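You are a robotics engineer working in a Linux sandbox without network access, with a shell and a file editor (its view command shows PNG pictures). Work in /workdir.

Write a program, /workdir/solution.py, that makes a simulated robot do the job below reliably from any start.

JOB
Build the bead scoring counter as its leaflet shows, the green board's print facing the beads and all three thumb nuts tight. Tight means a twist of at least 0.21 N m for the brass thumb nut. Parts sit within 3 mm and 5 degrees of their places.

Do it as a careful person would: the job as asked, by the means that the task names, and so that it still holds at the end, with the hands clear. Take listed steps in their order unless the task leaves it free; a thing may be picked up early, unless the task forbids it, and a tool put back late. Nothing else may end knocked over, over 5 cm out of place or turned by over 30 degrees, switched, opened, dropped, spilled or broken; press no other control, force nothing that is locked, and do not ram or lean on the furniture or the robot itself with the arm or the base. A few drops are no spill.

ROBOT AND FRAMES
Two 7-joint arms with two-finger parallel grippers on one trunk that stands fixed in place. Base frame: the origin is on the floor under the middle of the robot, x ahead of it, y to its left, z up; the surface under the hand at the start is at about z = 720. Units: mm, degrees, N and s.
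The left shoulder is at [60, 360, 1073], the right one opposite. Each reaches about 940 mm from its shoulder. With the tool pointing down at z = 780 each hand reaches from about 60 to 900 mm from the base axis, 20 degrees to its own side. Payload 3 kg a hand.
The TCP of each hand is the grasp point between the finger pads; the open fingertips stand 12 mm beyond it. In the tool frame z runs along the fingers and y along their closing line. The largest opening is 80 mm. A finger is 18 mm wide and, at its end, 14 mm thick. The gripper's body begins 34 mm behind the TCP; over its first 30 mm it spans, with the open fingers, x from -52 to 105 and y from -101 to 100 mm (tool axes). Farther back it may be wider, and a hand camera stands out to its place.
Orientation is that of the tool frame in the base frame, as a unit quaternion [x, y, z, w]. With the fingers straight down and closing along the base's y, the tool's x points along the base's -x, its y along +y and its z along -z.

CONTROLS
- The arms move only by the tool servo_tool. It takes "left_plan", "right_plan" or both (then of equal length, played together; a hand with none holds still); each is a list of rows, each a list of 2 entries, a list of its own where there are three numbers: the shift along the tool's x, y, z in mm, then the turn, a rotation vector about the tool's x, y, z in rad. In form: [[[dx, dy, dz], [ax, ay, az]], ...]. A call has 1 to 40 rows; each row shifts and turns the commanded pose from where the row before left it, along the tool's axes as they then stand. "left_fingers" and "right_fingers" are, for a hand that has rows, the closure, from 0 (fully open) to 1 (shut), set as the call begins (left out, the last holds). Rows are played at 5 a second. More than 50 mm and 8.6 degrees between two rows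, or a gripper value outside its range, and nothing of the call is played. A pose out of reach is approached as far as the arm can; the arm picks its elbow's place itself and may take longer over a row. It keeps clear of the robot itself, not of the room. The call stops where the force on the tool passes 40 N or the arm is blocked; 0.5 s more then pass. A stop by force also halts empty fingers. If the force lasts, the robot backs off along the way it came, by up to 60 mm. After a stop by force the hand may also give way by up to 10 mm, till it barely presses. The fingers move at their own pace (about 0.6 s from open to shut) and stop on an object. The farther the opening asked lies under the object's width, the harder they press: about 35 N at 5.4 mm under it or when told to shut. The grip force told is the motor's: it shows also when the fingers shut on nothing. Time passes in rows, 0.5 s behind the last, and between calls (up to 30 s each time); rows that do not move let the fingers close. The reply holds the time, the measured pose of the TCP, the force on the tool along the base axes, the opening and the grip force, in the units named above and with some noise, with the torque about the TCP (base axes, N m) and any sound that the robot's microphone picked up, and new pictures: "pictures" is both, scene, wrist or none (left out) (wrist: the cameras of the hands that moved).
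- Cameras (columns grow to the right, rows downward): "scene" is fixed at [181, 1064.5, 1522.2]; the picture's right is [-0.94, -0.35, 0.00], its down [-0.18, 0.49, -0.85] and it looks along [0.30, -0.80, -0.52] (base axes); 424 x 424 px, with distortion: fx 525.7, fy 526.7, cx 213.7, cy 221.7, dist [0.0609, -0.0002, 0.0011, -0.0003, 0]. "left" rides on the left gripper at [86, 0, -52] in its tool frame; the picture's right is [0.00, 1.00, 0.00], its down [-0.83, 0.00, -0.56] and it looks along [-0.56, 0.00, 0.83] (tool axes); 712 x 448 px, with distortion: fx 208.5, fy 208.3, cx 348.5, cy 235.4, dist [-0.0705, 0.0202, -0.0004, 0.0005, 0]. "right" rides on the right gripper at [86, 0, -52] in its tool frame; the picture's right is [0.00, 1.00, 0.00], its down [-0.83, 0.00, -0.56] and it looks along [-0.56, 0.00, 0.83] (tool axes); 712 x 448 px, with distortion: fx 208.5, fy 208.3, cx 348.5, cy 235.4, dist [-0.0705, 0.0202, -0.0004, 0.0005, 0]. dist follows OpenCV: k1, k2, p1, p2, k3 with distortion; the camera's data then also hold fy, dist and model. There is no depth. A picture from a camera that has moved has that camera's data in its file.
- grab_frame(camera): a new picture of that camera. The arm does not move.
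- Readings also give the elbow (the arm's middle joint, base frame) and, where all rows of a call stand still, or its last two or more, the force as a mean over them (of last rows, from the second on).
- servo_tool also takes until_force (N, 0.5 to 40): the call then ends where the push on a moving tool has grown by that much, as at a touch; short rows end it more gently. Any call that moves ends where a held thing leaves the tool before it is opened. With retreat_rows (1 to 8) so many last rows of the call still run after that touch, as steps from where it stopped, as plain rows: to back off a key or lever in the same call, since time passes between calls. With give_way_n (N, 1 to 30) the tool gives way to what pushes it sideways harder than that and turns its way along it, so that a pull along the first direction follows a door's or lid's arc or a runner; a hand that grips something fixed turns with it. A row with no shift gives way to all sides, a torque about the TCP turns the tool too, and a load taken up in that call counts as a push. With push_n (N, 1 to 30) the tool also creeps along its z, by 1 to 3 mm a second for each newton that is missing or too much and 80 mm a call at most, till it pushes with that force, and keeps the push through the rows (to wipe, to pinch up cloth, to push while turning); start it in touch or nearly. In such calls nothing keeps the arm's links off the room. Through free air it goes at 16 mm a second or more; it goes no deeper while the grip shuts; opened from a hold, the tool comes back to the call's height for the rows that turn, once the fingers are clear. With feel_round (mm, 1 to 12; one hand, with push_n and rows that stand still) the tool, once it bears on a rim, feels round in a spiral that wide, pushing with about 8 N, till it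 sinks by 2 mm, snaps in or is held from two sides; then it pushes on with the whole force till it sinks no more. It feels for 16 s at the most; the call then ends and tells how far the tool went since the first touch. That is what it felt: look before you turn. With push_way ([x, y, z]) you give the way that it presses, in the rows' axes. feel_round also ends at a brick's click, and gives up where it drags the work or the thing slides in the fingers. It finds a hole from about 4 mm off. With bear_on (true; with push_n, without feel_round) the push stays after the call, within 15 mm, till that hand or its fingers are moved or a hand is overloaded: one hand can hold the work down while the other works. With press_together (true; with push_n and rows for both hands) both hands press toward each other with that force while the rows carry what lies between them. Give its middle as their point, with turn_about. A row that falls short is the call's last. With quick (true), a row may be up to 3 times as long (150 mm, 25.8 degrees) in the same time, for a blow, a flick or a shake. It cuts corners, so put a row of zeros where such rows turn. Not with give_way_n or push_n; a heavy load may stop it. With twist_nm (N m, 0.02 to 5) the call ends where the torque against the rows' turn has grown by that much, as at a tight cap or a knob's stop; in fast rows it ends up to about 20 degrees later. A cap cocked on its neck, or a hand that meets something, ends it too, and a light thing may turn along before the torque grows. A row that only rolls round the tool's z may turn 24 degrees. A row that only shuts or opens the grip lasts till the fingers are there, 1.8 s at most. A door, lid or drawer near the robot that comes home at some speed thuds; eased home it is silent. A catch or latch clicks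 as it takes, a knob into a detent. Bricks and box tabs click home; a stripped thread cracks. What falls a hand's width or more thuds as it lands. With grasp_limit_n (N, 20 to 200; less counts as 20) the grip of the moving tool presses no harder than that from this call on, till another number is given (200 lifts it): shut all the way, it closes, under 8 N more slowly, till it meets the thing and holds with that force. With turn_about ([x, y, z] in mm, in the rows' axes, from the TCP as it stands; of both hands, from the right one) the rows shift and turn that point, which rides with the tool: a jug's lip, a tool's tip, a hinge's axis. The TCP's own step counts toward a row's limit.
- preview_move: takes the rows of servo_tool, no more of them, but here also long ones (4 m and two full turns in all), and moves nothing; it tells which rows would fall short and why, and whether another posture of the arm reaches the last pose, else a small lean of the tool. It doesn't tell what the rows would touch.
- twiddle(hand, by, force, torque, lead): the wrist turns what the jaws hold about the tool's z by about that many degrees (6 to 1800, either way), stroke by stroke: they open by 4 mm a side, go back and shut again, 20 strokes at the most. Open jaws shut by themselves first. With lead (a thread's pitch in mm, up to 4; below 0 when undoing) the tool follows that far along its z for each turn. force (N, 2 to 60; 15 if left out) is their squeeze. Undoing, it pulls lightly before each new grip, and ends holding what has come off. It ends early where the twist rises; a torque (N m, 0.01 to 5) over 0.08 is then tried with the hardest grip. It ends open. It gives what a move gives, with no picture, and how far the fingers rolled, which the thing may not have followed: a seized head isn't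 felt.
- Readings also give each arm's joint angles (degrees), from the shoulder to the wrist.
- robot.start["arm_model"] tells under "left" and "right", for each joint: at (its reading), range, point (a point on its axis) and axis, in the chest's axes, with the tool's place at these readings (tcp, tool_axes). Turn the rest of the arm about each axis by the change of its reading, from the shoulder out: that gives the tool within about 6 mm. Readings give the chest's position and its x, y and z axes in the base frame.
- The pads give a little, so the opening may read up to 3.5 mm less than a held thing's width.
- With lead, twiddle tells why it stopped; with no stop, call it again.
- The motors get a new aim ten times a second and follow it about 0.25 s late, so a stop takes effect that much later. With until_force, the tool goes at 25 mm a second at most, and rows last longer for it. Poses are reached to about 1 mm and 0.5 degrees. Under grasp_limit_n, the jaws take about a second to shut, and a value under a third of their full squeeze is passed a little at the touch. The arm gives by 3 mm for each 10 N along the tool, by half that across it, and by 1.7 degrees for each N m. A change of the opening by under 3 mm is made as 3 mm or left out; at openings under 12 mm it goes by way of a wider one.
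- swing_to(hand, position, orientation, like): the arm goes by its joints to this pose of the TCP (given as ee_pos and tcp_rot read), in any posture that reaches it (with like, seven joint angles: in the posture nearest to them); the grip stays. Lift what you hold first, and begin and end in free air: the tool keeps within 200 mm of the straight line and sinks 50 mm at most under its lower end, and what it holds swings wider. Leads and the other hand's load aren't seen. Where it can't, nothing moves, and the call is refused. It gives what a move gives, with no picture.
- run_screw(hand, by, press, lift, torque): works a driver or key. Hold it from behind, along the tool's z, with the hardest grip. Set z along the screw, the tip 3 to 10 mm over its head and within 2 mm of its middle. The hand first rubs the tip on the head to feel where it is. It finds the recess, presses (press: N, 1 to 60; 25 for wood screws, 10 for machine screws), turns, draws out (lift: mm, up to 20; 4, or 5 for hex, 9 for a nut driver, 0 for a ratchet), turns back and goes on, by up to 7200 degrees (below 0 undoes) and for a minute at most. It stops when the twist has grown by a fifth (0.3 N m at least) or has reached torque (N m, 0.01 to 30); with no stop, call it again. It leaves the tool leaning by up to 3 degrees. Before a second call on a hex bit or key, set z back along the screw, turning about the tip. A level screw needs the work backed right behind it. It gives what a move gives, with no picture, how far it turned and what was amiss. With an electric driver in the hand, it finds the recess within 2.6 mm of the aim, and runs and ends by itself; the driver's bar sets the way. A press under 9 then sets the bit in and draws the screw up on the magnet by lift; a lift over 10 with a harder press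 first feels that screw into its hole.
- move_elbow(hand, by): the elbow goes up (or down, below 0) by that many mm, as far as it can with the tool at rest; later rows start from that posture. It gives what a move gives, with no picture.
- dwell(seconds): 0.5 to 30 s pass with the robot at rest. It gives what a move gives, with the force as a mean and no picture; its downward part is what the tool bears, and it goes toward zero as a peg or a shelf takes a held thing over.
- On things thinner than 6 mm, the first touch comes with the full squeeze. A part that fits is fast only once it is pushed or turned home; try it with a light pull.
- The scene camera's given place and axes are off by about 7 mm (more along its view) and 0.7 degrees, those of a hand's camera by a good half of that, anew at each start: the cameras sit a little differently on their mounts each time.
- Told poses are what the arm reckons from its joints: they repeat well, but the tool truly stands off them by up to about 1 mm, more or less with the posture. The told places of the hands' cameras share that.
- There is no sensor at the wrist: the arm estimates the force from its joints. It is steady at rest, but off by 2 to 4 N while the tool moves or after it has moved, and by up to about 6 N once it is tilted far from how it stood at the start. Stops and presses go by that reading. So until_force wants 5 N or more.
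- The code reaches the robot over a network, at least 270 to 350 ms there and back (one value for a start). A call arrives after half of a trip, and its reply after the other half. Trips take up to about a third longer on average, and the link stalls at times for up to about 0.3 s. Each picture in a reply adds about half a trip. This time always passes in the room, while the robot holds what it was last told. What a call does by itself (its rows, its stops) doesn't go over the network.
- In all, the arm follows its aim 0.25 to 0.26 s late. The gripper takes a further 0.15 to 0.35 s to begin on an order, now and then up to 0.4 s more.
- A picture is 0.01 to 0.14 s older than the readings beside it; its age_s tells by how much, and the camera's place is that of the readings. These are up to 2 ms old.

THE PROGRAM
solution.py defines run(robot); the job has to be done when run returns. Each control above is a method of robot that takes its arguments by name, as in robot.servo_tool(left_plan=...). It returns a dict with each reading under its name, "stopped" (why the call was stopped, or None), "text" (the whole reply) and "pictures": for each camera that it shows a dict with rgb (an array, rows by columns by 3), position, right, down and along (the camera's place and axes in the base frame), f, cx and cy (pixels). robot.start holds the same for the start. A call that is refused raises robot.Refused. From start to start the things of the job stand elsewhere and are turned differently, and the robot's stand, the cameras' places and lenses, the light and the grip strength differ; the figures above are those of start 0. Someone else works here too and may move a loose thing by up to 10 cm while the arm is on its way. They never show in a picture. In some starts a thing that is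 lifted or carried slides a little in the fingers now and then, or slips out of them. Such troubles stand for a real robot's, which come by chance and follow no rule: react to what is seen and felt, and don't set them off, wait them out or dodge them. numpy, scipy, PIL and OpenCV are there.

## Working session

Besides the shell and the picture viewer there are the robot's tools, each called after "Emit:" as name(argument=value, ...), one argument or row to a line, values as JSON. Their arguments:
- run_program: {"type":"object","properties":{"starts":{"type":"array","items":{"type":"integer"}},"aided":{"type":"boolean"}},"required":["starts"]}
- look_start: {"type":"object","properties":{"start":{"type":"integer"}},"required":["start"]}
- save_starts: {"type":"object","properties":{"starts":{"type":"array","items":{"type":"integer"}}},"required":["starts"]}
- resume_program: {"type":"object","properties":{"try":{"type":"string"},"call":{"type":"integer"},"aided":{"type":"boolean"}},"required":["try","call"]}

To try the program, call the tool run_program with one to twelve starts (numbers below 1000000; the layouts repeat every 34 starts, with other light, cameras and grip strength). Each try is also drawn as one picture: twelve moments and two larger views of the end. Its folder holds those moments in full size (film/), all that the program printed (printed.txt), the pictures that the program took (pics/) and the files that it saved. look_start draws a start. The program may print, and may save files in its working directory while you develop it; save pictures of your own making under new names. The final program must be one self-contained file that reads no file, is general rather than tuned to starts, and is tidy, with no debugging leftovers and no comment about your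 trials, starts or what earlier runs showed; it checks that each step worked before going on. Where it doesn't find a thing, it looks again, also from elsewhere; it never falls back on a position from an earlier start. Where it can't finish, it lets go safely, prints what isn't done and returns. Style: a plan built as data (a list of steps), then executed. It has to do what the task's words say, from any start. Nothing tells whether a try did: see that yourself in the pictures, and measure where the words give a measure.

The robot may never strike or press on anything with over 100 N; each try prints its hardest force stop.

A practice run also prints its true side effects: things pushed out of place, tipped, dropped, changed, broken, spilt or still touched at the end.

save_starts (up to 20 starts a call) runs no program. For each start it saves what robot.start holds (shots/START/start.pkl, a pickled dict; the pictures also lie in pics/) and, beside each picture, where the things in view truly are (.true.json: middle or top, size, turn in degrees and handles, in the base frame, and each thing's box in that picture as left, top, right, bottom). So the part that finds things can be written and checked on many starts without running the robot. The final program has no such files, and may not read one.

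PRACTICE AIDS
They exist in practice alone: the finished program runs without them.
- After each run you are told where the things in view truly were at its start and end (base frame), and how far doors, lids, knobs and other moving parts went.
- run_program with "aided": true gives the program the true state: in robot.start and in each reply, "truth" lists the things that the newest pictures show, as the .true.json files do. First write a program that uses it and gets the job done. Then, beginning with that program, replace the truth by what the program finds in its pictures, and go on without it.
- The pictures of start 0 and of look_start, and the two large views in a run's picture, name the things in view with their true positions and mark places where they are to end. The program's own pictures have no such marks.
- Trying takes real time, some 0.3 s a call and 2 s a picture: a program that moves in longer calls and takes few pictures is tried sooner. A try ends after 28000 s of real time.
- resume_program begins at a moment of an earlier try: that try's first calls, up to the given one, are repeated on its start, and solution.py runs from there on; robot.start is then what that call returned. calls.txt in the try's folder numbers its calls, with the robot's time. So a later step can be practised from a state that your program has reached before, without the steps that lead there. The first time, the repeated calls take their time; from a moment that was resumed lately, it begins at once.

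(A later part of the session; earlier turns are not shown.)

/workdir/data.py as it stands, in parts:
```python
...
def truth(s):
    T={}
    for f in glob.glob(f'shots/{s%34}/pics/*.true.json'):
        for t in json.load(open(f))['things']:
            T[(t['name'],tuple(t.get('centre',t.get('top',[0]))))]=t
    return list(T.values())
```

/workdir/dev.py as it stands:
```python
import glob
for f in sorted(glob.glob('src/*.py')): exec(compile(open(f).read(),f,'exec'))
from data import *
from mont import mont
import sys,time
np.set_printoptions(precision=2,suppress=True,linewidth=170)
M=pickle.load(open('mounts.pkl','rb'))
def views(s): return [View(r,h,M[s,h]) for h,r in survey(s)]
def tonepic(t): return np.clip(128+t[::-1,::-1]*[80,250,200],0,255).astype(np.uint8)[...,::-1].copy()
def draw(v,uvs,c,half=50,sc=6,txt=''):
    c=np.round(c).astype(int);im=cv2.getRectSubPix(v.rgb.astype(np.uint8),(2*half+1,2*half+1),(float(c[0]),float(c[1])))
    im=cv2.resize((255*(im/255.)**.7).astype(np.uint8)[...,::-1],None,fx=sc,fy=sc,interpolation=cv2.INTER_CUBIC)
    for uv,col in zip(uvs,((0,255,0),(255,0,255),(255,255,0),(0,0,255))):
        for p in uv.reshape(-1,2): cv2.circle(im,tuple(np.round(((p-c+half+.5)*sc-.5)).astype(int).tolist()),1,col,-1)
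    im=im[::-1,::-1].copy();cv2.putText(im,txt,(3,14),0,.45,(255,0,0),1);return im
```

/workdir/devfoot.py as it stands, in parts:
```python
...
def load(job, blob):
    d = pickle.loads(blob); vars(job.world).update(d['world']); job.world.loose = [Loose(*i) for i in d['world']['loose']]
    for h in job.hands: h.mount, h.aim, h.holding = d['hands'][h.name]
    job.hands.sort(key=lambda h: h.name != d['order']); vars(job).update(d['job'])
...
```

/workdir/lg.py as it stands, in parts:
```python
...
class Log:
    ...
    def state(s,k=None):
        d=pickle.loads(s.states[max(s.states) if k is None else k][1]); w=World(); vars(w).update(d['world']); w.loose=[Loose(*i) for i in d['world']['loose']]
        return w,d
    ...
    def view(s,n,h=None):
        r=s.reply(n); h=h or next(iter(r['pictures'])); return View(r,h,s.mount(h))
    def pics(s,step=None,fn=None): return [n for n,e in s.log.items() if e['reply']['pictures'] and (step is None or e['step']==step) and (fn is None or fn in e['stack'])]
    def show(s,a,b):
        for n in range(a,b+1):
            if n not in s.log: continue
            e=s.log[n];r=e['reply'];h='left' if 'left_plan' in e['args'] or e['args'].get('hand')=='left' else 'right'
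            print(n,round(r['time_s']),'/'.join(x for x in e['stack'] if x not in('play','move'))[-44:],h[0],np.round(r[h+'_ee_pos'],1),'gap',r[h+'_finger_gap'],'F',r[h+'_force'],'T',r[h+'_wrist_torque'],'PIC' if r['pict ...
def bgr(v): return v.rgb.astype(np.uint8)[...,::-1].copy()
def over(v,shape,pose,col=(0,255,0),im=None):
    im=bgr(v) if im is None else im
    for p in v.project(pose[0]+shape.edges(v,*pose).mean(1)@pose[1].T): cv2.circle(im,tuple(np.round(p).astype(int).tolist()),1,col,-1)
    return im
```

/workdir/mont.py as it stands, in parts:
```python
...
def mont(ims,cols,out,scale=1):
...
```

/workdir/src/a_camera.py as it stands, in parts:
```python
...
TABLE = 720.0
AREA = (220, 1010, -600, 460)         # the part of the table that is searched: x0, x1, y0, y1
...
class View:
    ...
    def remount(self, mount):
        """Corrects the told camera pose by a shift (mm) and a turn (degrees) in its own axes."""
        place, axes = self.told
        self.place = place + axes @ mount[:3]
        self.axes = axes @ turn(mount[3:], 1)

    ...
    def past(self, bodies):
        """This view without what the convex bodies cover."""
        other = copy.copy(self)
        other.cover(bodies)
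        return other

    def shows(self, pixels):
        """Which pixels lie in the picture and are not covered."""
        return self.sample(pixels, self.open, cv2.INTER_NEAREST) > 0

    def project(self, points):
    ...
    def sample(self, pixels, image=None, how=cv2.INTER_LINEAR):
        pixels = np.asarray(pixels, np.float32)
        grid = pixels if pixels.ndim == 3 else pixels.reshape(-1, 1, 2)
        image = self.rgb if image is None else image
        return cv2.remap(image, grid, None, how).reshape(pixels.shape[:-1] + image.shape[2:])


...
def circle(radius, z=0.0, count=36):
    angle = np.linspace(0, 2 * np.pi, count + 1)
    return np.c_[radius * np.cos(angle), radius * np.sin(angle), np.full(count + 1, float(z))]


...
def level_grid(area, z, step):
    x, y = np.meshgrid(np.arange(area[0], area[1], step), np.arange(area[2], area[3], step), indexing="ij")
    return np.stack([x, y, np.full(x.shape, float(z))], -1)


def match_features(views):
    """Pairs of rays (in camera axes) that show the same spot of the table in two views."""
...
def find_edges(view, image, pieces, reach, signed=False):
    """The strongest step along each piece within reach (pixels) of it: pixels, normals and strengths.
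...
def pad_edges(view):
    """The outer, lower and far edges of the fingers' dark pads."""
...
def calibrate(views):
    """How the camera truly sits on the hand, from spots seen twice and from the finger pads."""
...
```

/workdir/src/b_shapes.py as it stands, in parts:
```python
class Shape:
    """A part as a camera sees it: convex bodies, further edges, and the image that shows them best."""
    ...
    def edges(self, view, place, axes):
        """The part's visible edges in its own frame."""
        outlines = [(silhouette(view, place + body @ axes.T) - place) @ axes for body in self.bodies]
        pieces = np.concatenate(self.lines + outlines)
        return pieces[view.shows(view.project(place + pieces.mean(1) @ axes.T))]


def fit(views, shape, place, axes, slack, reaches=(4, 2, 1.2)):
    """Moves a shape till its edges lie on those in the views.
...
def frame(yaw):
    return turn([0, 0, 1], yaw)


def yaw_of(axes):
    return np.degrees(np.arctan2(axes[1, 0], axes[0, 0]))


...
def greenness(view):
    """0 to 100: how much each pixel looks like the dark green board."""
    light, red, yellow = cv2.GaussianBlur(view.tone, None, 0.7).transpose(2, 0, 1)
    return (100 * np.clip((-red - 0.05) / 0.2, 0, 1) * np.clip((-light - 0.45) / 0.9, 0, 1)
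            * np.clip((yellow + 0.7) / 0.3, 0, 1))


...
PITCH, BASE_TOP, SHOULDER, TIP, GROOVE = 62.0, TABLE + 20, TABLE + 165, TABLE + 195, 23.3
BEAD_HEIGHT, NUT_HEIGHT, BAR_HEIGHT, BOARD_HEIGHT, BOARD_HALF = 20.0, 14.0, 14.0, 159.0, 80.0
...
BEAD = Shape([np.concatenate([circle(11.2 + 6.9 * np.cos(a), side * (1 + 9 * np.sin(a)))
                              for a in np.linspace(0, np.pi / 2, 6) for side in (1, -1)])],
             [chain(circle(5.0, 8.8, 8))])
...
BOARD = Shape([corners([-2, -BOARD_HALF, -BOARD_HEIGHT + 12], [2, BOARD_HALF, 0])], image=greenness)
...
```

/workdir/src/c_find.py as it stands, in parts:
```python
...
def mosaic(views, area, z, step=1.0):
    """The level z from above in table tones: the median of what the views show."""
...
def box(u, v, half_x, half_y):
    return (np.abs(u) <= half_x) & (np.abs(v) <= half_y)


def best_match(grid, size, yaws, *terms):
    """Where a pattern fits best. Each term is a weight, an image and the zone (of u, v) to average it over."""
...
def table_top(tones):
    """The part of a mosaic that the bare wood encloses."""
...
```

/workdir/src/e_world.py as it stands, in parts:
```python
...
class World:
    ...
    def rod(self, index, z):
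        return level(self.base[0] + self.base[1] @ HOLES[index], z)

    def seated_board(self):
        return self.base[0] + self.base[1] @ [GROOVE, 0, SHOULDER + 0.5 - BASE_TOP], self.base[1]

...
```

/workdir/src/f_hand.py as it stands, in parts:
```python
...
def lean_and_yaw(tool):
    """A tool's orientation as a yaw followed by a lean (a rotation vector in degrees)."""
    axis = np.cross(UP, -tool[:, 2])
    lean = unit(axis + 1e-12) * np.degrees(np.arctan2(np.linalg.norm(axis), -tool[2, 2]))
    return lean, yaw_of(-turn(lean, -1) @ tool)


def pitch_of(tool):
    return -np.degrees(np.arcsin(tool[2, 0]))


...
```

View /workdir/v/a.png

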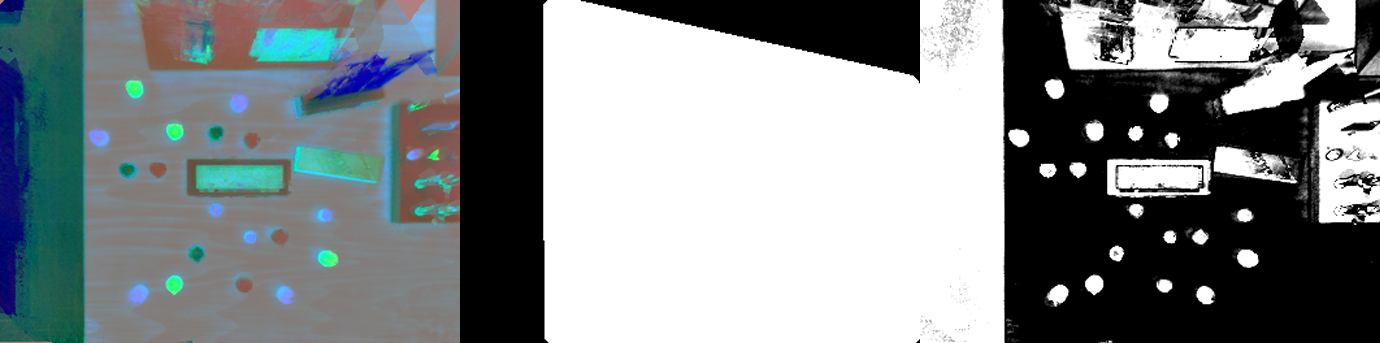

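View /workdir/v/b.png

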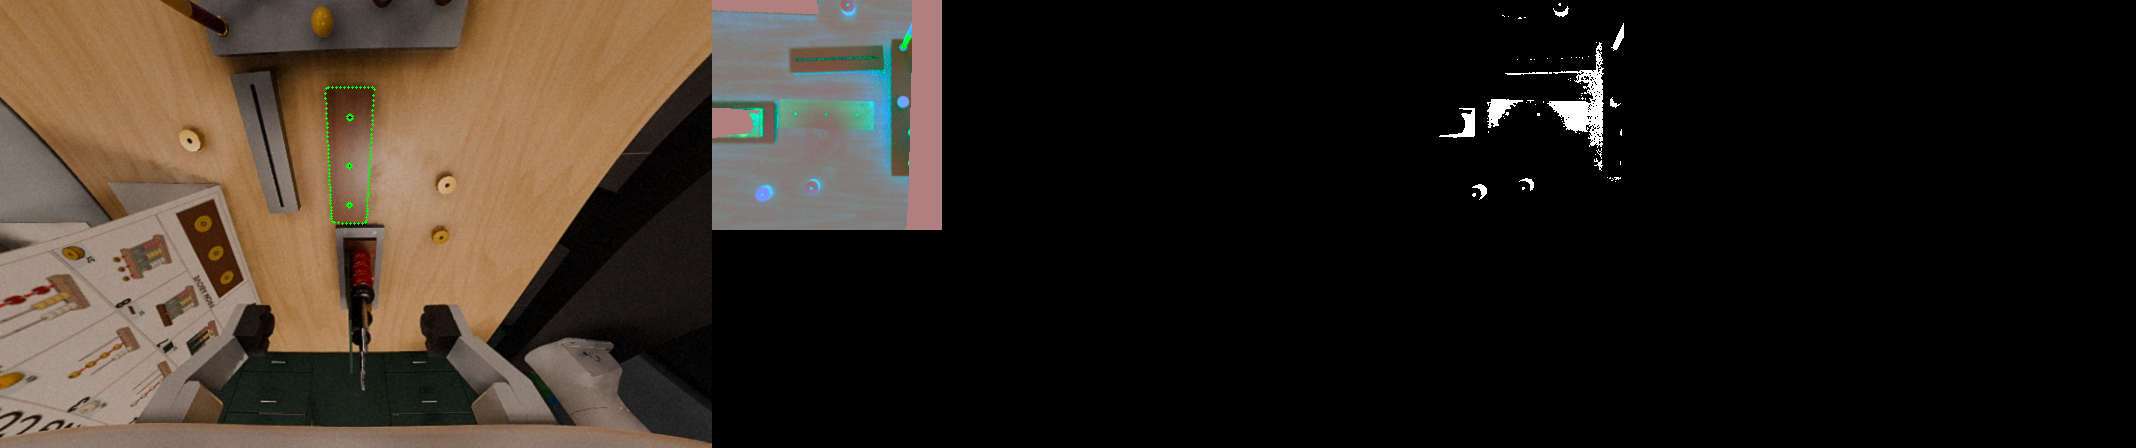

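```bash
cd /workdir && cat > t20.py <<'EOF'
from lg import *
for k in M: print(k,M[k])
L=Log('017_start3');V=[L.view(n) for n in L.pics(0)]
VL=[v for v in V if v.hand=='left']
m=match_features(VL);print(len(m[0]))
for v in VL: print(v.tcp,v.gap,v.told[0],(v.told[0]-v.tcp)@v.tool)
bright=np.max([v.rgb for v in VL],0)
v=VL[0];v.rgb=bright
ims=[]
for mo in (np.zeros(6),M[3,'left'],calibrate(VL)):
    v.remount(mo);e=v.project(pad_edges(v).mean(1));ims.append(draw(v,[e,find_edges(v,bright,pad_edges(v),5,True)[0]],e[:9].mean(0),40,5));ims.append(draw(v,[e,find_edges(v,bright,pad_edges(v),5,True)[0]],e[9:].mean(0),40,5))
mont(ims[::2]+ims[1::2],3,'v/a.png')
mont([bgr(L.view(n)) for n in L.pics(0)],4,'v/b.png',.6)
EOF
python t20.py
```

```text
(0, 'left') [-1.43 -2.27  6.03  0.32  0.24 -0.04]
(0, 'right') [ 0.52 -3.39  2.22 -0.7  -0.14  0.01]
(1, 'left') [-0.9  -0.44 -0.37 -0.04  0.25  0.06]
(1, 'right') [-7.9  -3.87 -5.33 -0.15  0.05  0.21]
(2, 'left') [-1.09  3.55 -6.8   0.17  0.24  0.21]
(2, 'right') [-1.4   2.52 -3.42 -0.01 -0.    0.06]
(3, 'left') [-0.81  9.11  7.86 -0.16  0.12 -0.42]
(3, 'right') [-0.88 -0.18 -0.91 -0.1   0.08 -0.05]
(5, 'left') [-1.33  2.41  4.29 -0.31  0.16 -0.12]
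(5, 'right') [-3.58  6.3  -4.19 -0.38  0.16  0.19]
(7, 'left') [-3.55  3.08 -5.97  0.06  0.2  -0.05]
(7, 'right') [-1.56  3.57  2.04 -0.36  0.25 -0.29]
(8, 'left') [-0.41 -5.18  0.67 -0.31  0.04  0.45]
(8, 'right') [-2.26  1.18 -3.65  0.09 -0.03  0.16]
(12, 'left') [ 0.78 -0.7  -4.62 -0.43  0.24 -0.16]
(12, 'right') [-4.31  7.68 -3.86  0.34 -0.23  0.1 ]
(13, 'left') [-2.06  0.74 -2.28 -0.35 -0.01  0.38]
(13, 'right') [ 0.55 -3.5  -4.46  0.33  0.    0.09]
(16, 'left') [ 1.43  1.82  6.25  0.08  0.05 -0.19]
(16, 'right') [-2.88  0.63 -0.75 -0.32 -0.12 -0.08]
(19, 'left') [-0.71  5.21 13.95 -0.21  0.11  0.48]
(19, 'right') [-2.3   2.52  0.07  0.18  0.71  0.02]
(24, 'left') [-2.69  3.14 -0.78  0.08 -0.16 -0.15]
(24, 'right') [-2.1   2.71 -2.94 -0.49 -0.03 -0.05]
648
[ 500.   219.8 1020.4] 80.1 [ 426.4  221.3 1091.6] [ 89.46   1.26 -49.84]
[730.1 219.6 999.2] 80.1 [ 650.5  220.7 1063.8] [ 89.6    0.88 -49.82]
[690.1 100.3 989.6] 80.1 [ 644.5   23.3 1039.5] [ 89.43   1.08 -49.99]
[690.4 100.  989.9] 80.1 [ 646.7  177.7 1039.9] [ 89.19   1.24 -49.91]
[690.1 100.  989.8] 80.1 [ 748.6  167.8 1039.6] [ 89.5    1.41 -49.87]
[600.   -0.7 984.8] 80.1 [ 505.4   35.1 1001.3] [ 89.53   1.42 -49.85]
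[539.4  29.9 999.8] 80.1 [ 465.9   30.9 1071.1] [ 89.5    1.41 -49.75]
```

```bash
cd /workdir && cat > t20.py <<'EOF'
from lg import *
L=Log('017_start3');V=[L.view(n) for n in L.pics(0)]
for v in V: v.remount(M[3,v.hand])
views=V;area=AREA
images, levels = [ndimage.grey_closing(greenness(view), 7) / 100 for view in views], []
for z in (TABLE + 35, TABLE + 85, TABLE + 140):
    grid, green, count = level_grid(area, z, 3.0), 0, 0
    for view, image in zip(views, images):
        pixels = view.project(grid)
        green, count = green + view.sample(pixels, image) * view.shows(pixels), count + view.shows(pixels)
    levels.append(green / (count + 0.5))
green = np.min(levels, 0) * table_top(mosaic(views, area, TABLE, 3.0)[0])
score, place, axes = best_match(grid, 110, range(-90, 90, 3),
                                (1, green, lambda u, v: box(u, v, 3, 78)),
                                (-0.7, green, lambda u, v: box(u, v, 45, 100) & ~box(u, v, 6, 83)))
print(score,place,yaw_of(axes),[t for t in truth(3) if 'board' in t['name']])
r=fit(views, BOARD, np.r_[place[:2], TABLE + BOARD_HEIGHT + 4], axes, [8, 8, 2, 0, 2, 5], (10, 6, 3, 1.5));print(r)
mont([over(v,BOARD,r[:2]) for v in V]+[(green[::-1,::-1]*255).astype(np.uint8)],4,'v/b.png',.7)
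EOF
python t20.py
```

```text
0.4634007 [514. 264. 860.] -89.99999999999999 [{'name': 'green back board', 'centre': [772.0, -312.0, 803.0], 'size': [160.0, 4.0, 159.0], 'yaw': -80.0, 'tilt': 2, 'foot_top_z': [724.0, 883.0], 'box': [34, 249, 169, 306]}]
(array([514.73, 265.49, 875.1 ]), array([[ 0.01,  1.  , -0.  ],
       [-1.  ,  0.01,  0.  ],
       [ 0.  , -0.  ,  1.  ]]), 0.203047975897789)
```

View /workdir/v/b.png

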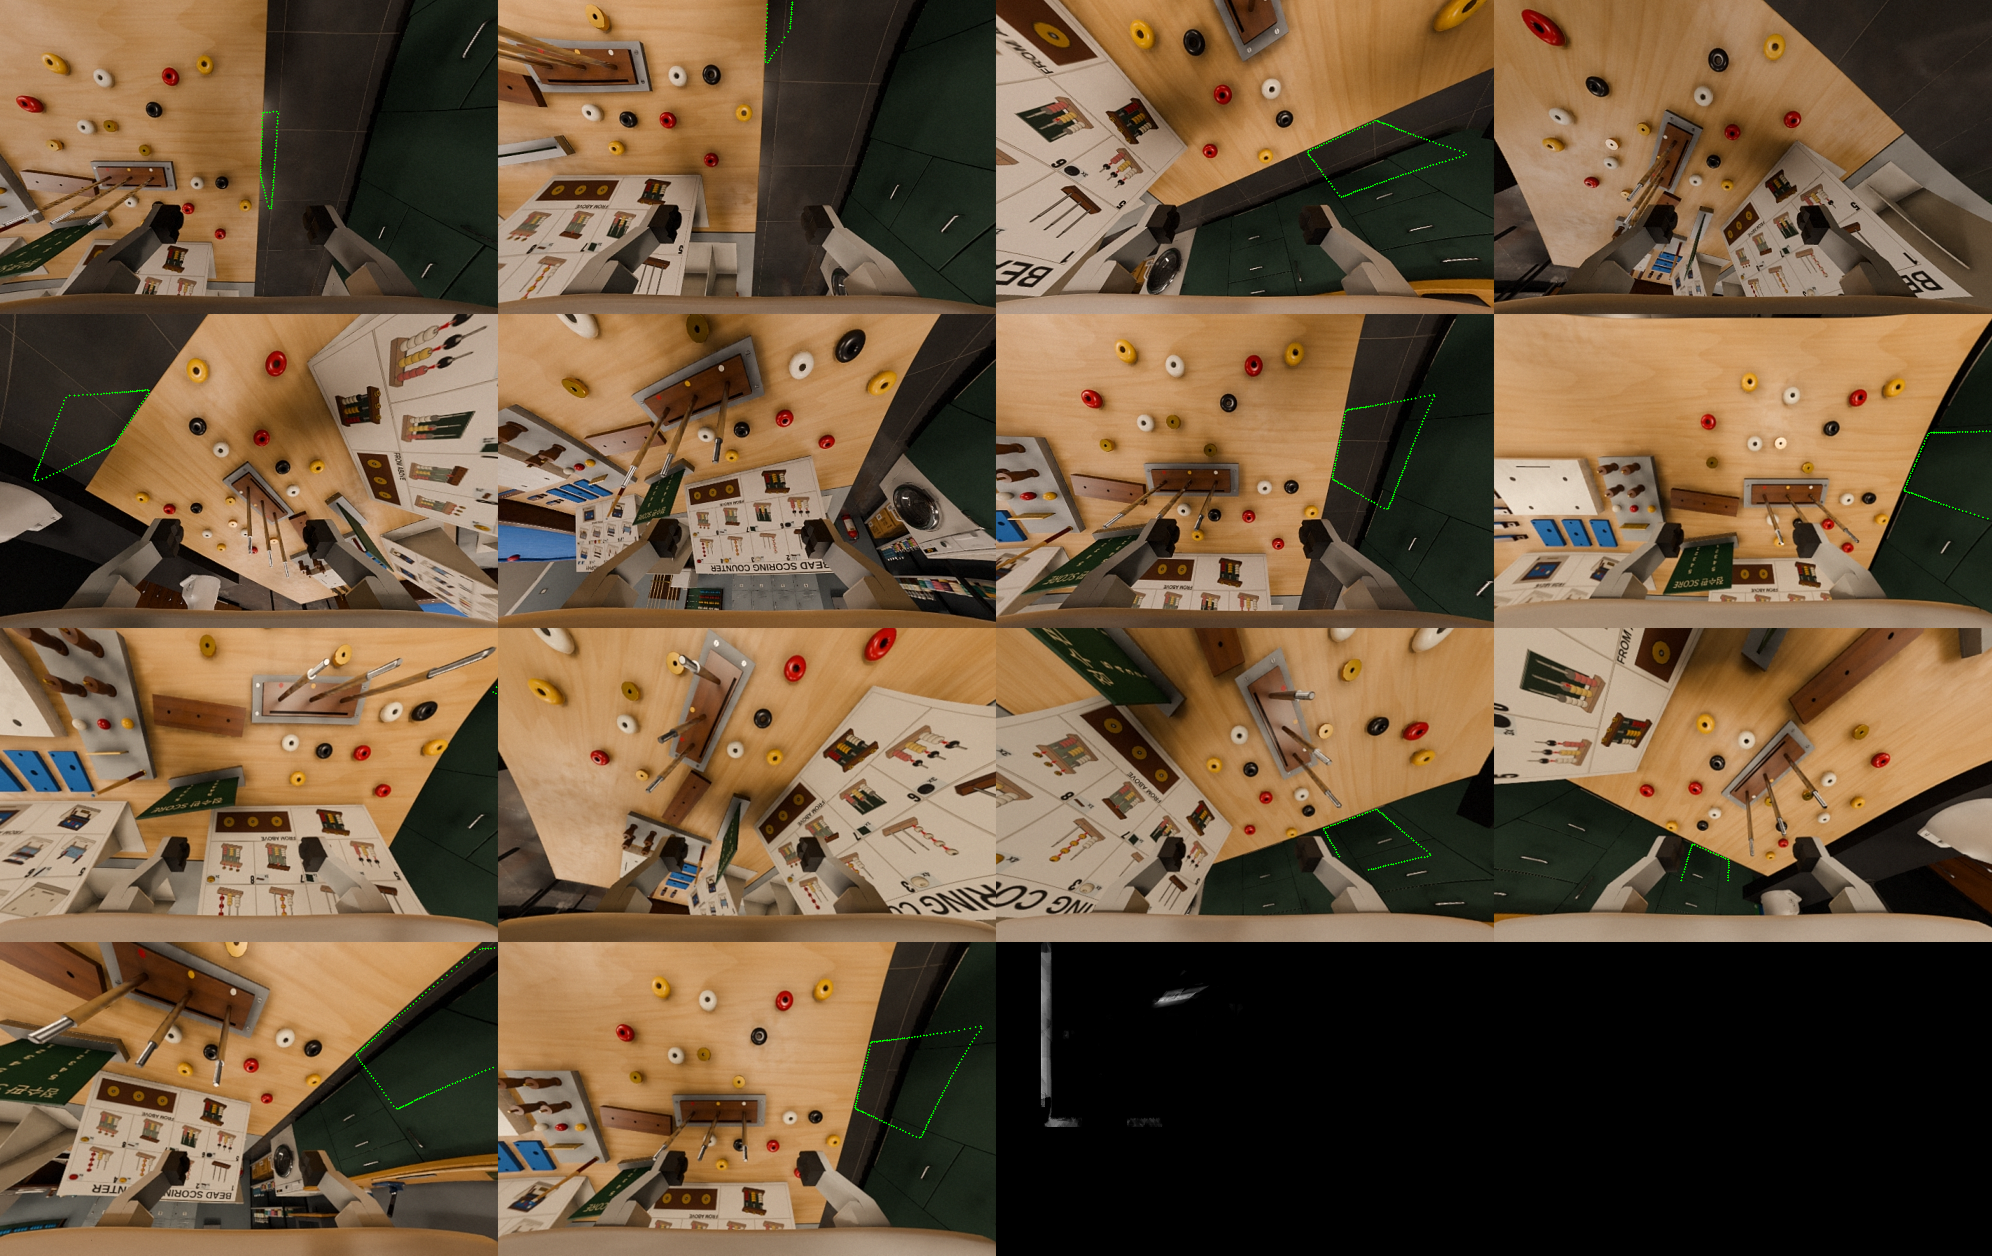

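```bash
cd /workdir && grep -l twiddle e*.py; grep -n -i "twiddle" runs/*/printed.txt | cut -c1-400 | head -20; for r in 009 010 011; do echo == $r; cut -c1-210 runs/${r}_start0/printed.txt | tail -32; done
```

```text
e5.py
e6.py
runs/007_start0/printed.txt:11:17 twiddle r t 136.7 [650.5, 11.3, 917.8] e [-0.2 -1.2 -0.6  0.2 -0.8 -0.7] F [-1.8, 1.0, -0.3] T [-0.11, -0.29, 0.18] gap 44.3 0.1 ['fingers rolled: 720.0', 'strokes: 5']
runs/007_start0/printed.txt:12:19 twiddle r t 199.7 [650.7, 11.8, 917.3] e [  0.2   0.5  -0.5  -3.9  -0.9 179.6] F [-0.3, 1.4, -0.6] T [-0.14, 0.07, -0.01] gap 44.3 0.0 ['fingers rolled: 720.0', 'strokes: 6']
runs/008_start0/printed.txt:11:11 twiddle r t 240.1 [651.1, 11.5, 912.7] e [ 0.  -0.1  0.7  0.1  0.1 44.4] F [-0.9, 1.5, -0.7] T [-0.1, -0.07, 0.12] gap 44.3 0.1 ['fingers rolled: 11.0', 'strokes: 2', 'stopped: the twist at the wrist rose to the torque asked for']
== 009
1 servo_tool r t 227.0 [651.4, 11.6, 911.5] e [ 0.2  0.1  0.2 -0.  -0.  -0.1] F [-0.2, 0.0, 0.3] T [0.02, -0.07, 0.08] gap 39.6 0.2 ["right joints allow a turn about the tool's z of: [120.0, -260.0]"]
2 servo_tool r t 228.9 [651.4, 11.5, 911.5] e [ 0.2  0.   0.2 -0.  -0.  -0.1] F [0.0, -0.2, 0.4] T [-0.07, -0.08, 0.16] gap 28.7 34.8 ["right joints allow a turn about the tool's z of: [120.0, -260.0]"]
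0 8.3 [-0.07, -0.15, 0.04] [-1.0, -0.1, -0.2] 28.6 None right []
1 7.1 [-0.09, -0.14, 0.0] [-1.1, -0.1, -0.1] 28.5 None right []
2 6.2 [-0.07, -0.11, 0.1] [-1.4, 0.4, -0.6] 28.3 None right []
3 5.2 [0.0, -0.27, 0.05] [-1.2, -0.6, 0.7] 28.2 None right []
4 4.6 [0.08, -0.24, 0.07] [-1.4, -1.3, 0.5] 28.2 None right []
5 3.3 [0.24, -0.19, 0.14] [-1.1, -0.5, 0.0] 28.2 None right []
6 2.5 [0.06, -0.27, 0.17] [-1.3, 0.0, -1.2] 28.2 None right []
7 1.5 [-0.02, -0.14, 0.18] [0.2, -0.5, -1.4] 28.2 None right []
8 0.6 [0.08, -0.07, -0.04] [0.4, -0.6, -1.5] 28.2 None right []
9 -0.3 [0.13, -0.02, 0.04] [-0.7, -1.9, -0.1] 28.2 None right []
10 -2.5 [0.24, -0.13, 0.12] [-0.8, -1.4, 0.4] 28.2 None right []
11 -4.5 [-0.07, -0.01, 0.0] [-1.3, -1.0, -0.2] 28.2 None right []
12 -6.4 [0.12, -0.17, 0.29] [-1.1, -0.1, -0.9] 28.2 None right []
13 -8.4 [-0.1, -0.21, 0.19] [-1.6, 0.1, -0.1] 28.2 None right []
14 -10.3 [0.02, -0.14, 0.28] [-1.9, -0.5, 0.4] 28.2 None right []
15 -12.3 [-0.17, -0.07, 0.06] [-1.0, -0.2, 1.0] 28.2 None right []
16 -14.3 [0.13, -0.13, 0.08] [-0.4, -1.9, 0.1] 28.2 None right []
17 -16.1 [-0.02, -0.01, 0.13] [0.0, -1.0, 0.9] 28.2 None right []
18 -18.1 [0.19, -0.22, 0.34] [-1.1, -0.3, -0.2] 28.2 None right []
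19 -20.1 [0.15, -0.27, 0.48] [-1.6, -0.6, -0.4] 28.2 None right []
20 -22.1 [-0.07, -0.34, 0.52] [-0.3, -0.2, 0.7] 28.2 None right []
21 -23.9 [-0.24, -0.31, 0.35] [-1.4, 0.5, -1.3] 28.2 None right []
== 010
8 108.0 0.26 29.0 None []
9 106.0 0.5 29.1 None []
10 101.8 0.33 29.3 None []
11 97.7 0.36 29.4 None []
12 93.5 0.11 29.3 None []
13 89.6 0.02 29.1 None []
14 85.5 0.13 28.7 None []
15 80.9 0.06 28.2 None []
16 78.2 0.59 28.2 None []
17 74.2 0.46 28.6 None []
18 70.0 0.42 29.0 None []
19 66.1 0.14 29.1 None []
20 62.0 0.48 29.3 None []
21 57.4 0.25 29.3 None []
22 53.4 0.11 29.1 None []
23 49.5 -0.02 28.9 None []
24 45.3 0.07 28.4 None []
25 41.7 0.33 28.2 None []
26 38.2 0.71 28.5 None []
27 33.7 0.59 28.9 None []
28 29.9 0.36 29.1 None []
29 25.7 0.33 29.4 None []
30 21.9 0.29 29.4 None []
31 17.5 0.22 29.3 None []
32 13.3 0.11 29.0 None []
33 8.9 0.01 28.6 None []
34 5.5 0.24 28.2 None []
35 2.2 0.76 28.3 None []
36 -1.9 0.62 28.7 None []
37 -6.2 0.44 29.1 None []
38 -10.3 0.26 29.3 None []
39 -14.4 0.0 29.4 None []
== 011
1 servo_tool l t 3.3 [590.0, 200.7, 800.2] e [0.  0.7 0.2 0.2 0.1 0.1] F [-1.2, 0.4, -0.2] T [-0.23, -0.03, 0.02] gap 80.0 0.1 ["left joints allow a turn about the tool's z of: [210.0, -210.0]"]
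2 servo_tool r t 6.9 [770.0, -231.7, 920.8] e [-0.3  0.3  0.8 -0.2 -0.   0.1] F [0.0, 0.0, 0.9] T [-0.11, -0.14, 0.01] gap 31.7 0.1 ["right joints allow a turn about the tool's z of: [210.0, -150.0]"]
3 servo_tool r t 8.5 [770.2, -231.8, 883.8] e [-0.1  0.2 -0.2 -0.2 -0.   0.1] F [0.3, 0.1, -0.4] T [-0.05, -0.16, 0.26] gap 31.7 0.1 ["right joints allow a turn about the tool's z of: [220.0, -150.0]"]
5 servo_tool r t 10.5 [770.5, -231.8, 883.4] e [ 0.2  0.1 -0.6 -0.1 -0.3  0. ] F [1.8, 0.0, 1.1] T [-0.03, -0.38, 0.11] gap 3.5 35.6 ["right joints allow a turn about the tool's z of: [220.0, -150.0]"]
7 servo_tool r t 12.7 [770.1, -231.9, 919.9] e [-0.2  0.1 -0.1 -0.2 -0.   0.1] F [-0.7, -0.5, -1.9] T [-0.03, -0.14, 0.01] gap 3.4 34.9 ["right joints allow a turn about the tool's z of: [210.0, -150.0]"]
8 servo_tool r t 15.9 [675.7, 12.1, 930.9] e [-0.3  0.1  0.9  0.1  0.1  0.4] F [-2.4, -0.2, -0.7] T [-0.17, -0.23, 0.1] gap 3.4 34.8 ["right joints allow a turn about the tool's z of: [190.0, -170.0]"]
9 servo_tool r t 17.4 [682.8, 11.3, 908.9] e [-0.4  0.1  0.3  0.2  0.1  0.1] F [0.6, -0.7, 1.0] T [0.11, 0.04, 0.01] gap 3.4 34.9 ["right joints allow a turn about the tool's z of: [190.0, -170.0]"]
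12 servo_tool r t 19.4 [682.8, 10.9, 908.6] e [-0.4 -0.3  0.   0.2  0.1  0.1] F [0.6, -0.8, 0.4] T [0.14, 0.01, 0.07] gap 3.4 34.8 ["right joints allow a turn about the tool's z of: [190.0, -170.0]"]
13 servo_tool r t 21.7 [682.9, 10.8, 903.0] e [-0.3 -0.4  0.4  0.1  0.1  0.2] F [-1.6, -1.0, 0.6] T [-0.05, -0.14, 0.19] gap 3.4 34.7 ["right joints allow a turn about the tool's z of: [190.0, -170.0]"]
15 servo_tool r t 23.4 [683.8, 11.3, 902.7] e [-0.4  0.1  0.6 -0.2  0.1 -0.3] F [-1.1, 0.4, 2.5] T [-0.22, -0.07, 0.1] gap 3.4 35.0 ["right joints allow a turn about the tool's z of: [190.0, -170.0]"]
16 servo_tool r t 24.5 [684.8, 11.2, 902.4] e [-0.4 -0.   0.3 -0.1  0.2 -0.3] F [-0.5, 0.0, 0.8] T [-0.29, 0.03, 0.05] gap 3.4 34.8 ["right joints allow a turn about the tool's z of: [190.0, -170.0]"]
17 servo_tool r t 25.5 [685.9, 11.1, 902.1] e [-0.3 -0.1  0.   0.1  0.1 -0.3] F [-1.1, 0.4, -0.7] T [-0.25, -0.12, 0.01] gap 3.4 34.8 ["right joints allow a turn about the tool's z of: [190.0, -170.0]"]
18 servo_tool r t 26.6 [687.0, 10.8, 901.9] e [-0.2 -0.4 -0.2  0.1  0.2 -0.3] F [-1.2, 1.3, -0.6] T [-0.42, 0.08, 0.05] gap 3.4 34.9 ["right joints allow a turn about the tool's z of: [190.0, -170.0]"]
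19 servo_tool r t 27.6 [687.6, 11.3, 902.3] e [-0.6  0.1  0.2  0.1  0.2 -0.3] F [-0.8, -0.1, -1.2] T [-0.2, 0.12, -0.03] gap 3.4 34.6 ["right joints allow a turn about the tool's z of: [190.0, -170.0]"]
22 servo_tool r t 32.3 [674.0, 11.0, 901.8] e [-0.7 -0.2  0.8 -0.2  0.1 -0. ] F [-0.4, 0.4, -0.1] T [0.07, -0.06, -0.04] gap 3.4 35.0 ["right joints allow a turn about the tool's z of: [190.0, -170.0]"]
24 servo_tool r t 35.9 [672.8, 2.1, 901.2] e [-0.9  0.9  0.2  0.2  0.1 -0.1] F [0.6, 0.1, -0.9] T [0.09, 0.02, -0.13] gap 3.4 34.8 ["right joints allow a turn about the tool's z of: [190.0, -170.0]"]
25 servo_tool r t 38.8 [672.7, 9.4, 897.0] e [-1.  -0.3  0.   0.2  0.  -0.2] F [-0.2, 0.7, -1.0] T [0.08, -0.15, 0.02] gap 3.4 34.8 ["right joints allow a turn about the tool's z of: [190.0, -170.0]"]
27 servo_tool r t 43.2 [673.1, 11.1, 886.4] e [-0.6 -0.6  3.4 -0.2 -0.  -0. ] F [0.1, -1.0, 5.4] T [-0.12, -0.15, -0.09] gap 3.4 35.1 ["right joints allow a turn about the tool's z of: [190.0, -170.0]"]
```

```bash
cd /workdir && python - <<'EOF'
import json,glob
for f in sorted(glob.glob('shots/0/pics/*.true.json')):
    d=json.load(open(f));print(f,{k:(v if k!='things' else len(v)) for k,v in d.items()})
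    for t in d['things']:
        if 'bead' not in t['name']: print(t)
EOF
tail -5 runs/011_start0/printed.txt | cut -c1-200; cat > t20.py <<'EOF'
from lg import *
L=Log('017_start0');L.show(212,235)
W,_=L.state(18);print(W.base)
P=L.pics(17)
mont([bgr(L.view(n))[::-1,::-1] for n in P[-4:]],2,'v/b.png',1.2)
EOF
python t20.py
```

```text
shots/0/pics/000_left.true.json {'time_s': 0.0, 'things': 16}
{'name': 'green back board', 'centre': [773.0, -231.0, 803.0], 'size': [160.0, 4.0, 159.0], 'yaw': -89.0, 'tilt': 2, 'foot_top_z': [724.0, 883.0], 'box': [-56, 281, 168, 366]}
shots/0/pics/000_right.true.json {'time_s': 0.0, 'things': 16}
{'name': 'green back board', 'centre': [773.0, -231.0, 803.0], 'size': [160.0, 4.0, 159.0], 'yaw': -89.0, 'tilt': 2, 'foot_top_z': [724.0, 883.0], 'box': [251, 218, 376, 277]}
shots/0/pics/000_scene.true.json {'time_s': 0.0, 'things': 16}
{'name': 'green back board', 'centre': [773.0, -231.0, 803.0], 'size': [160.0, 4.0, 159.0], 'yaw': -89.0, 'tilt': 2, 'foot_top_z': [724.0, 883.0]}
19 servo_tool r t 27.6 [687.6, 11.3, 902.3] e [-0.6  0.1  0.2  0.1  0.2 -0.3] F [-0.8, -0.1, -1.2] T [-0.2, 0.12, -0.03] gap 3.4 34.6 ["right joints allow a turn about the tool's z of: [190.0, -170.0]
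22 servo_tool r t 32.3 [674.0, 11.0, 901.8] e [-0.7 -0.2  0.8 -0.2  0.1 -0. ] F [-0.4, 0.4, -0.1] T [0.07, -0.06, -0.04] gap 3.4 35.0 ["right joints allow a turn about the tool's z of: [190.0, -170.0]
24 servo_tool r t 35.9 [672.8, 2.1, 901.2] e [-0.9  0.9  0.2  0.2  0.1 -0.1] F [0.6, 0.1, -0.9] T [0.09, 0.02, -0.13] gap 3.4 34.8 ["right joints allow a turn about the tool's z of: [190.0, -170.0]"]
25 servo_tool r t 38.8 [672.7, 9.4, 897.0] e [-1.  -0.3  0.   0.2  0.  -0.2] F [-0.2, 0.7, -1.0] T [0.08, -0.15, 0.02] gap 3.4 34.8 ["right joints allow a turn about the tool's z of: [190.0, -170.0]"]
27 servo_tool r t 43.2 [673.1, 11.1, 886.4] e [-0.6 -0.6  3.4 -0.2 -0.  -0. ] F [0.1, -1.0, 5.4] T [-0.12, -0.15, -0.09] gap 3.4 35.1 ["right joints allow a turn about the tool's z of: [190.0, -170.0]
212 650 fit_board/use/park l [ 430.5  429.2 1019.2] gap 44.0 F [-1.3, -2.1, 1.8] T [0.35, -0.29, -0.01]  
213 653 fit_board/view r [ 621.3 -237.4  985.2] gap 80.0 F [-0.1, -0.2, -1.3] T [0.02, -0.13, 0.0] PIC 
214 658 fit_board/view r [ 774.6 -200.4  933.8] gap 30.2 F [-2.3, 0.5, 0.3] T [-0.05, -0.3, 0.11] PIC 
215 662 fit_board/descend r [ 773.3 -200.8  884.8] gap 30.2 F [-1.1, -1.0, 0.7] T [0.03, -0.25, 0.23]  
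216 663 fit_board/grip r [ 773.4 -200.6  884.5] gap 3.5 F [-0.4, -0.5, -0.4] T [-0.06, -0.4, 0.11]  
217 666 fit_board r [ 773.4 -199.9  909.3] gap 3.4 F [-1.3, 0.2, -1.2] T [0.24, -0.04, -0.04]  
218 669 fit_board r [ 712.3 -200.2 1088.5] gap 3.4 F [-0.2, -0.7, -0.7] T [0.12, -0.1, 0.07]  
219 672 fit_board r [ 683.8   44.1 1088.1] gap 3.4 F [-0.6, 0.2, -1.3] T [0.01, -0.12, 0.14]  
220 676 fit_board l [520.1 182.  929.7] gap 80.0 F [-0.8, -0.8, 2.1] T [0.26, 0.17, 0.21]  
221 680 fit_board r [678.3  44.1 909.9] gap 3.4 F [-1.1, 1.1, -1.3] T [-0.19, -0.05, -0.02]  
222 681 fit_board/sight_board/view l [520.1 181.8 929.3] gap 80.0 F [-0.9, -0.6, 2.1] T [0.32, 0.05, 0.13] PIC 
223 685 fit_board/ease_in r [684.8  47.3 909. ] gap 3.4 F [-0.5, 0.0, -0.7] T [-0.07, -0.12, 0.02]  
224 686 fit_board/ease_in r [682.3  47.3 906.2] gap 3.4 F [0.4, 1.3, -2.2] T [-0.07, 0.08, 0.13]  
225 688 fit_board/ease_in r [681.8  47.1 902.6] gap 3.4 F [-0.8, -1.2, 2.4] T [0.08, -0.01, 0.22]  
226 690 fit_board/ease_in r [686.4  46.9 900.2] gap 3.4 F [-2.4, 0.0, -0.9] T [-0.14, 0.05, 0.17]  
227 693 fit_board/ease_in r [673.3  46.3 899.7] gap 3.4 F [-1.2, 0.8, -2.0] T [0.05, -0.21, 0.01]  
228 696 fit_board/ease_in r [671.9  55.2 898.9] gap 3.4 F [-1.0, -0.8, -1.0] T [-0.54, -0.24, 0.12]  
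229 698 fit_board/ease_in r [671.5  47.9 897.4] gap 3.4 F [-0.1, -2.7, -0.9] T [-0.37, -0.11, -0.03]  
230 702 fit_board/ease_in r [672.5  46.3 886.3] gap 3.4 F [-0.8, -2.0, 3.8] T [-0.05, 0.01, 0.17]  
231 703 fit_board/sight_board/view l [520.  181.8 929.3] gap 80.0 F [-0.3, -0.7, -0.3] T [0.07, 0.0, -0.13] PIC 
232 705 fit_board/release r [672.6  46.3 886.3] gap 20.4 F [-0.2, -0.3, 0.4] T [-0.06, -0.06, 0.13]  
233 707 fit_board r [672.2  45.8 983.6] gap 20.4 F [0.0, 0.6, -0.7] T [0.04, -0.1, 0.1]  
234 708 fit_board/sight_board/view l [520.1 181.7 929.3] gap 80.0 F [-0.3, -0.3, 0.2] T [0.08, 0.05, 0.03] PIC 
235 712 fit_bar/use/park l [ 430.9  428.6 1020.3] gap 80.0 F [0.2, -1.5, 0.5] T [0.05, 0.09, -0.14]  
(array([648.85,  12.02, 740.  ]), array([[ 1.,  0., -0.],
       [-0.,  1., -0.],
       [ 0.,  0.,  1.]]))
```

View /workdir/v/b.png

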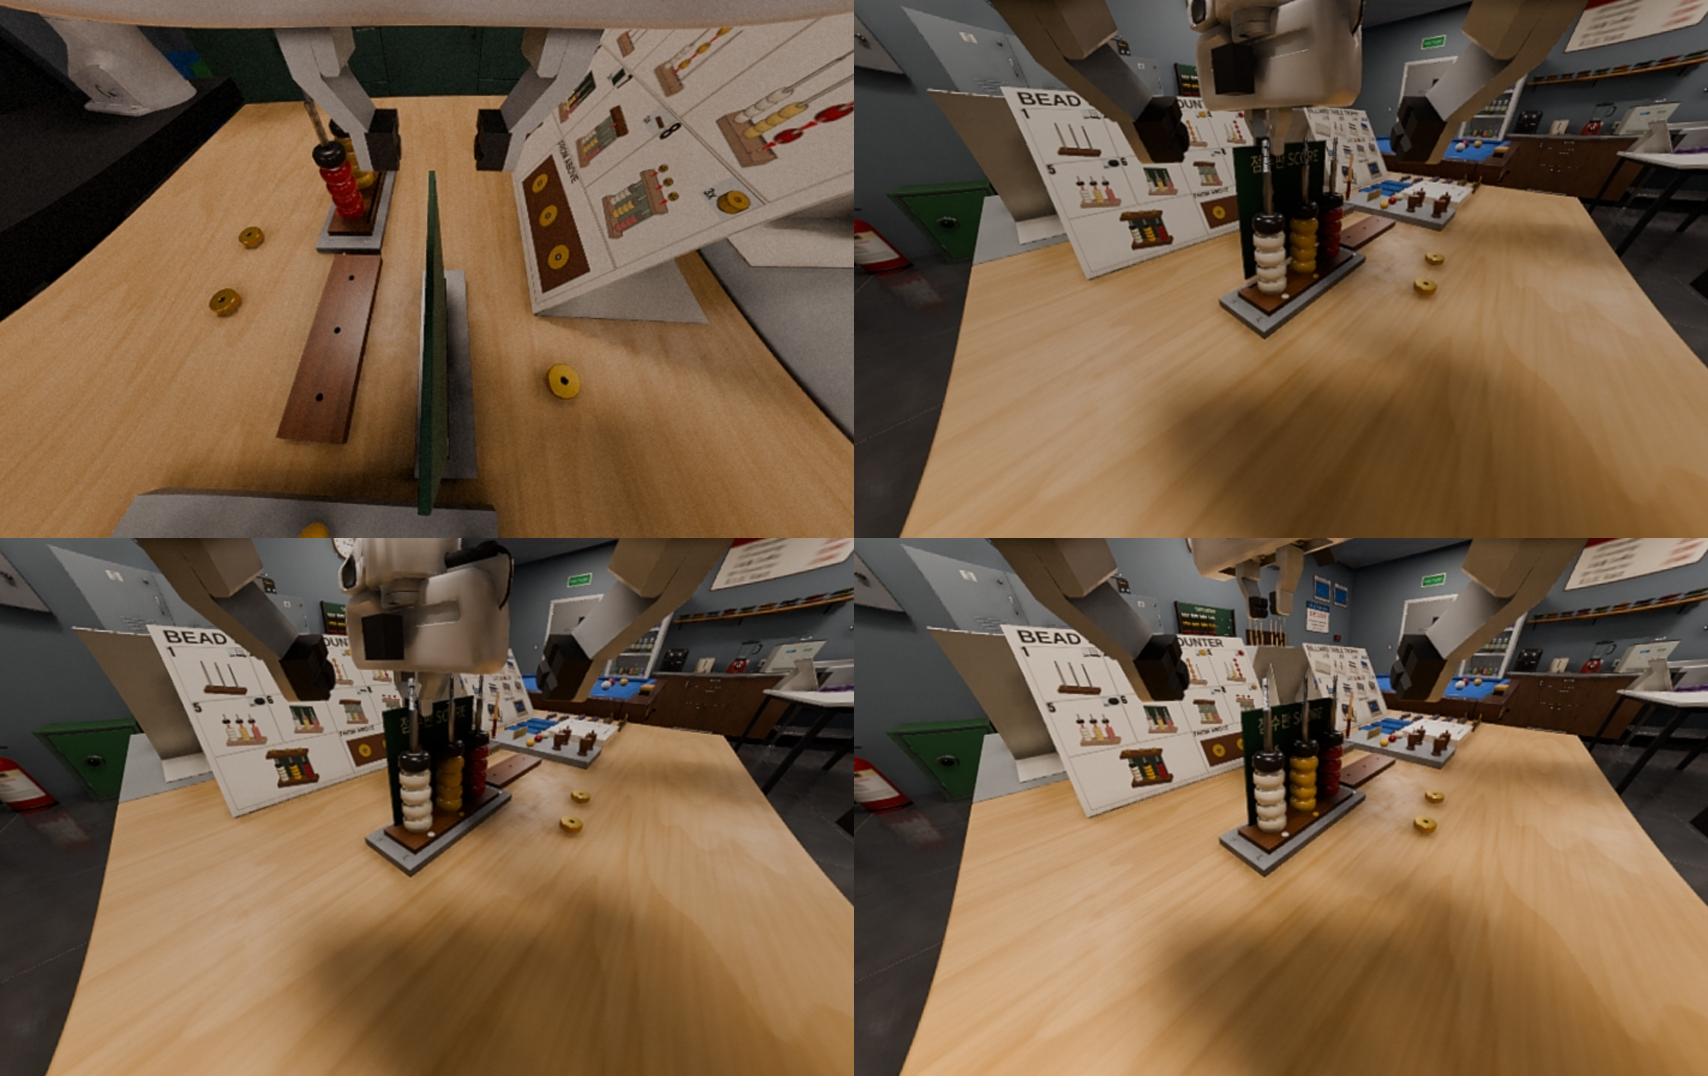

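```bash
cd /workdir && cat > t20.py <<'EOF'
from lg import *
L=Log('017_start0');W,_=L.state(18);W0,_=L.state(17)
RGB=Shape(BOARD.bodies)
RGBL=Shape(BOARD.bodies,image=lambda v:40*np.log(v.rgb+8))
scr=[W.rod(k, BASE_TOP) + np.r_[circle(19), circle(19, 101)] for k in range(3)]
goal=W.seated_board();goal=(goal[0]-[0,0,2],goal[1])
ims=[]
for n,exp in ((222,(np.array([678.3-.0,44.1-31,909.9-1.0]),frame(0))),(231,goal),(234,goal)):
    v=L.view(n).past(scr)
    a=fit([v],BOARD,*exp,[0.3 if n<234 else 3,6,4,4,0 if n<234 else 2,0],(8,4,2,1.5))
    print(n,a[0]-exp[0],np.degrees(Rotation.from_matrix(a[1]@exp[1].T).as_rotvec()),a[2])
    for S in (RGB,RGBL):
        b=fit([v],S,*a[:2],[0.3 if n<234 else 3,6,4,4,0 if n<234 else 2,0],(3,2,1.2))
        print('  ',b[0]-exp[0],np.degrees(Rotation.from_matrix(b[1]@exp[1].T).as_rotvec()),b[2])
    e=[v.project(p[0]+BOARD.edges(v,*p[:2]).mean(1)@p[1].T) for p in (exp,b)]
    ims.append(draw(v,e,e[0].mean(0),75,4))
mont(ims,3,'v/b.png')
for k in range(2,17):
    n=L.pics(k)[-1];v=L.view(n);idx=(k-2)//4 if k<14 else k-14;cnt=(k-2)%4+1 if k<14 else 5
    print(k,cnt,np.round([fit([v],BEAD,W.rod(idx,BASE_TOP+20*c-10),np.eye(3),[.7,.7,.5,0,0,0],(2,1.2))[2] for c in range(1,7)],2),round(lean_and_yaw(v.tool)[1]),round(pitch_of(v.tool)))
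EOF
python t20.py
```

```text
222 [-0.   -3.11 -2.13] [0.41 0.   0.  ] 0.5033199191093445
   [ 0.03 -1.69 -0.91] [ 0.22 -0.    0.  ] 0.859649121761322
   [ 0.01 -2.53 -1.56] [0.18 0.   0.  ] 0.7403863668441772
231 [ 0.    1.07 -1.81] [-1.7  0.  -0. ] 0.5542094111442566
   [0.03 2.03 0.65] [-0.64  0.    0.  ] 0.8269230723381042
   [ 0.03  1.17 -0.03] [-0.74  0.    0.  ] 0.7843137383460999
234 [-0.16 -3.9  -2.66] [0.38 0.88 0.  ] 0.7203630208969116
   [-0.31 -3.38 -1.48] [ 0.21 -1.3  -0.01] 0.8044025301933289
   [-0.21 -4.35 -2.27] [ 0.19 -1.04 -0.  ] 0.7599999904632568
2 1 [0.59 0.14 0.23 0.23 0.13 0.11] 40 -5
3 2 [0.38 0.45 0.27 0.2  0.19 0.12] 40 -5
4 3 [0.37 0.17 0.4  0.19 0.14 0.12] 40 -5
5 4 [0.35 0.16 0.17 0.43 0.35 0.19] 40 -15
6 1 [0.68 0.24 0.23 0.14 0.09 0.14] 40 0
7 2 [0.46 0.33 0.29 0.17 0.09 0.09] 40 0
8 3 [0.42 0.17 0.45 0.24 0.12 0.08] 40 0
9 4 [0.36 0.14 0.3  0.55 0.22 0.14] 40 0
10 1 [0.52 0.14 0.18 0.06 0.12 0.2 ] -40 -5
11 2 [0.41 0.25 0.3  0.09 0.14 0.14] -40 -5
12 3 [0.44 0.17 0.4  0.09 0.17 0.11] -40 -5
13 4 [0.33 0.32 0.26 0.47 0.25 0.13] 40 5
14 5 [0.47 0.21 0.22 0.19 0.7  0.25] 40 -5
15 5 [0.45 0.14 0.26 0.16 0.65 0.2 ] 40 0
16 5 [0.49 0.21 0.23 0.32 0.64 0.17] -40 -5
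```

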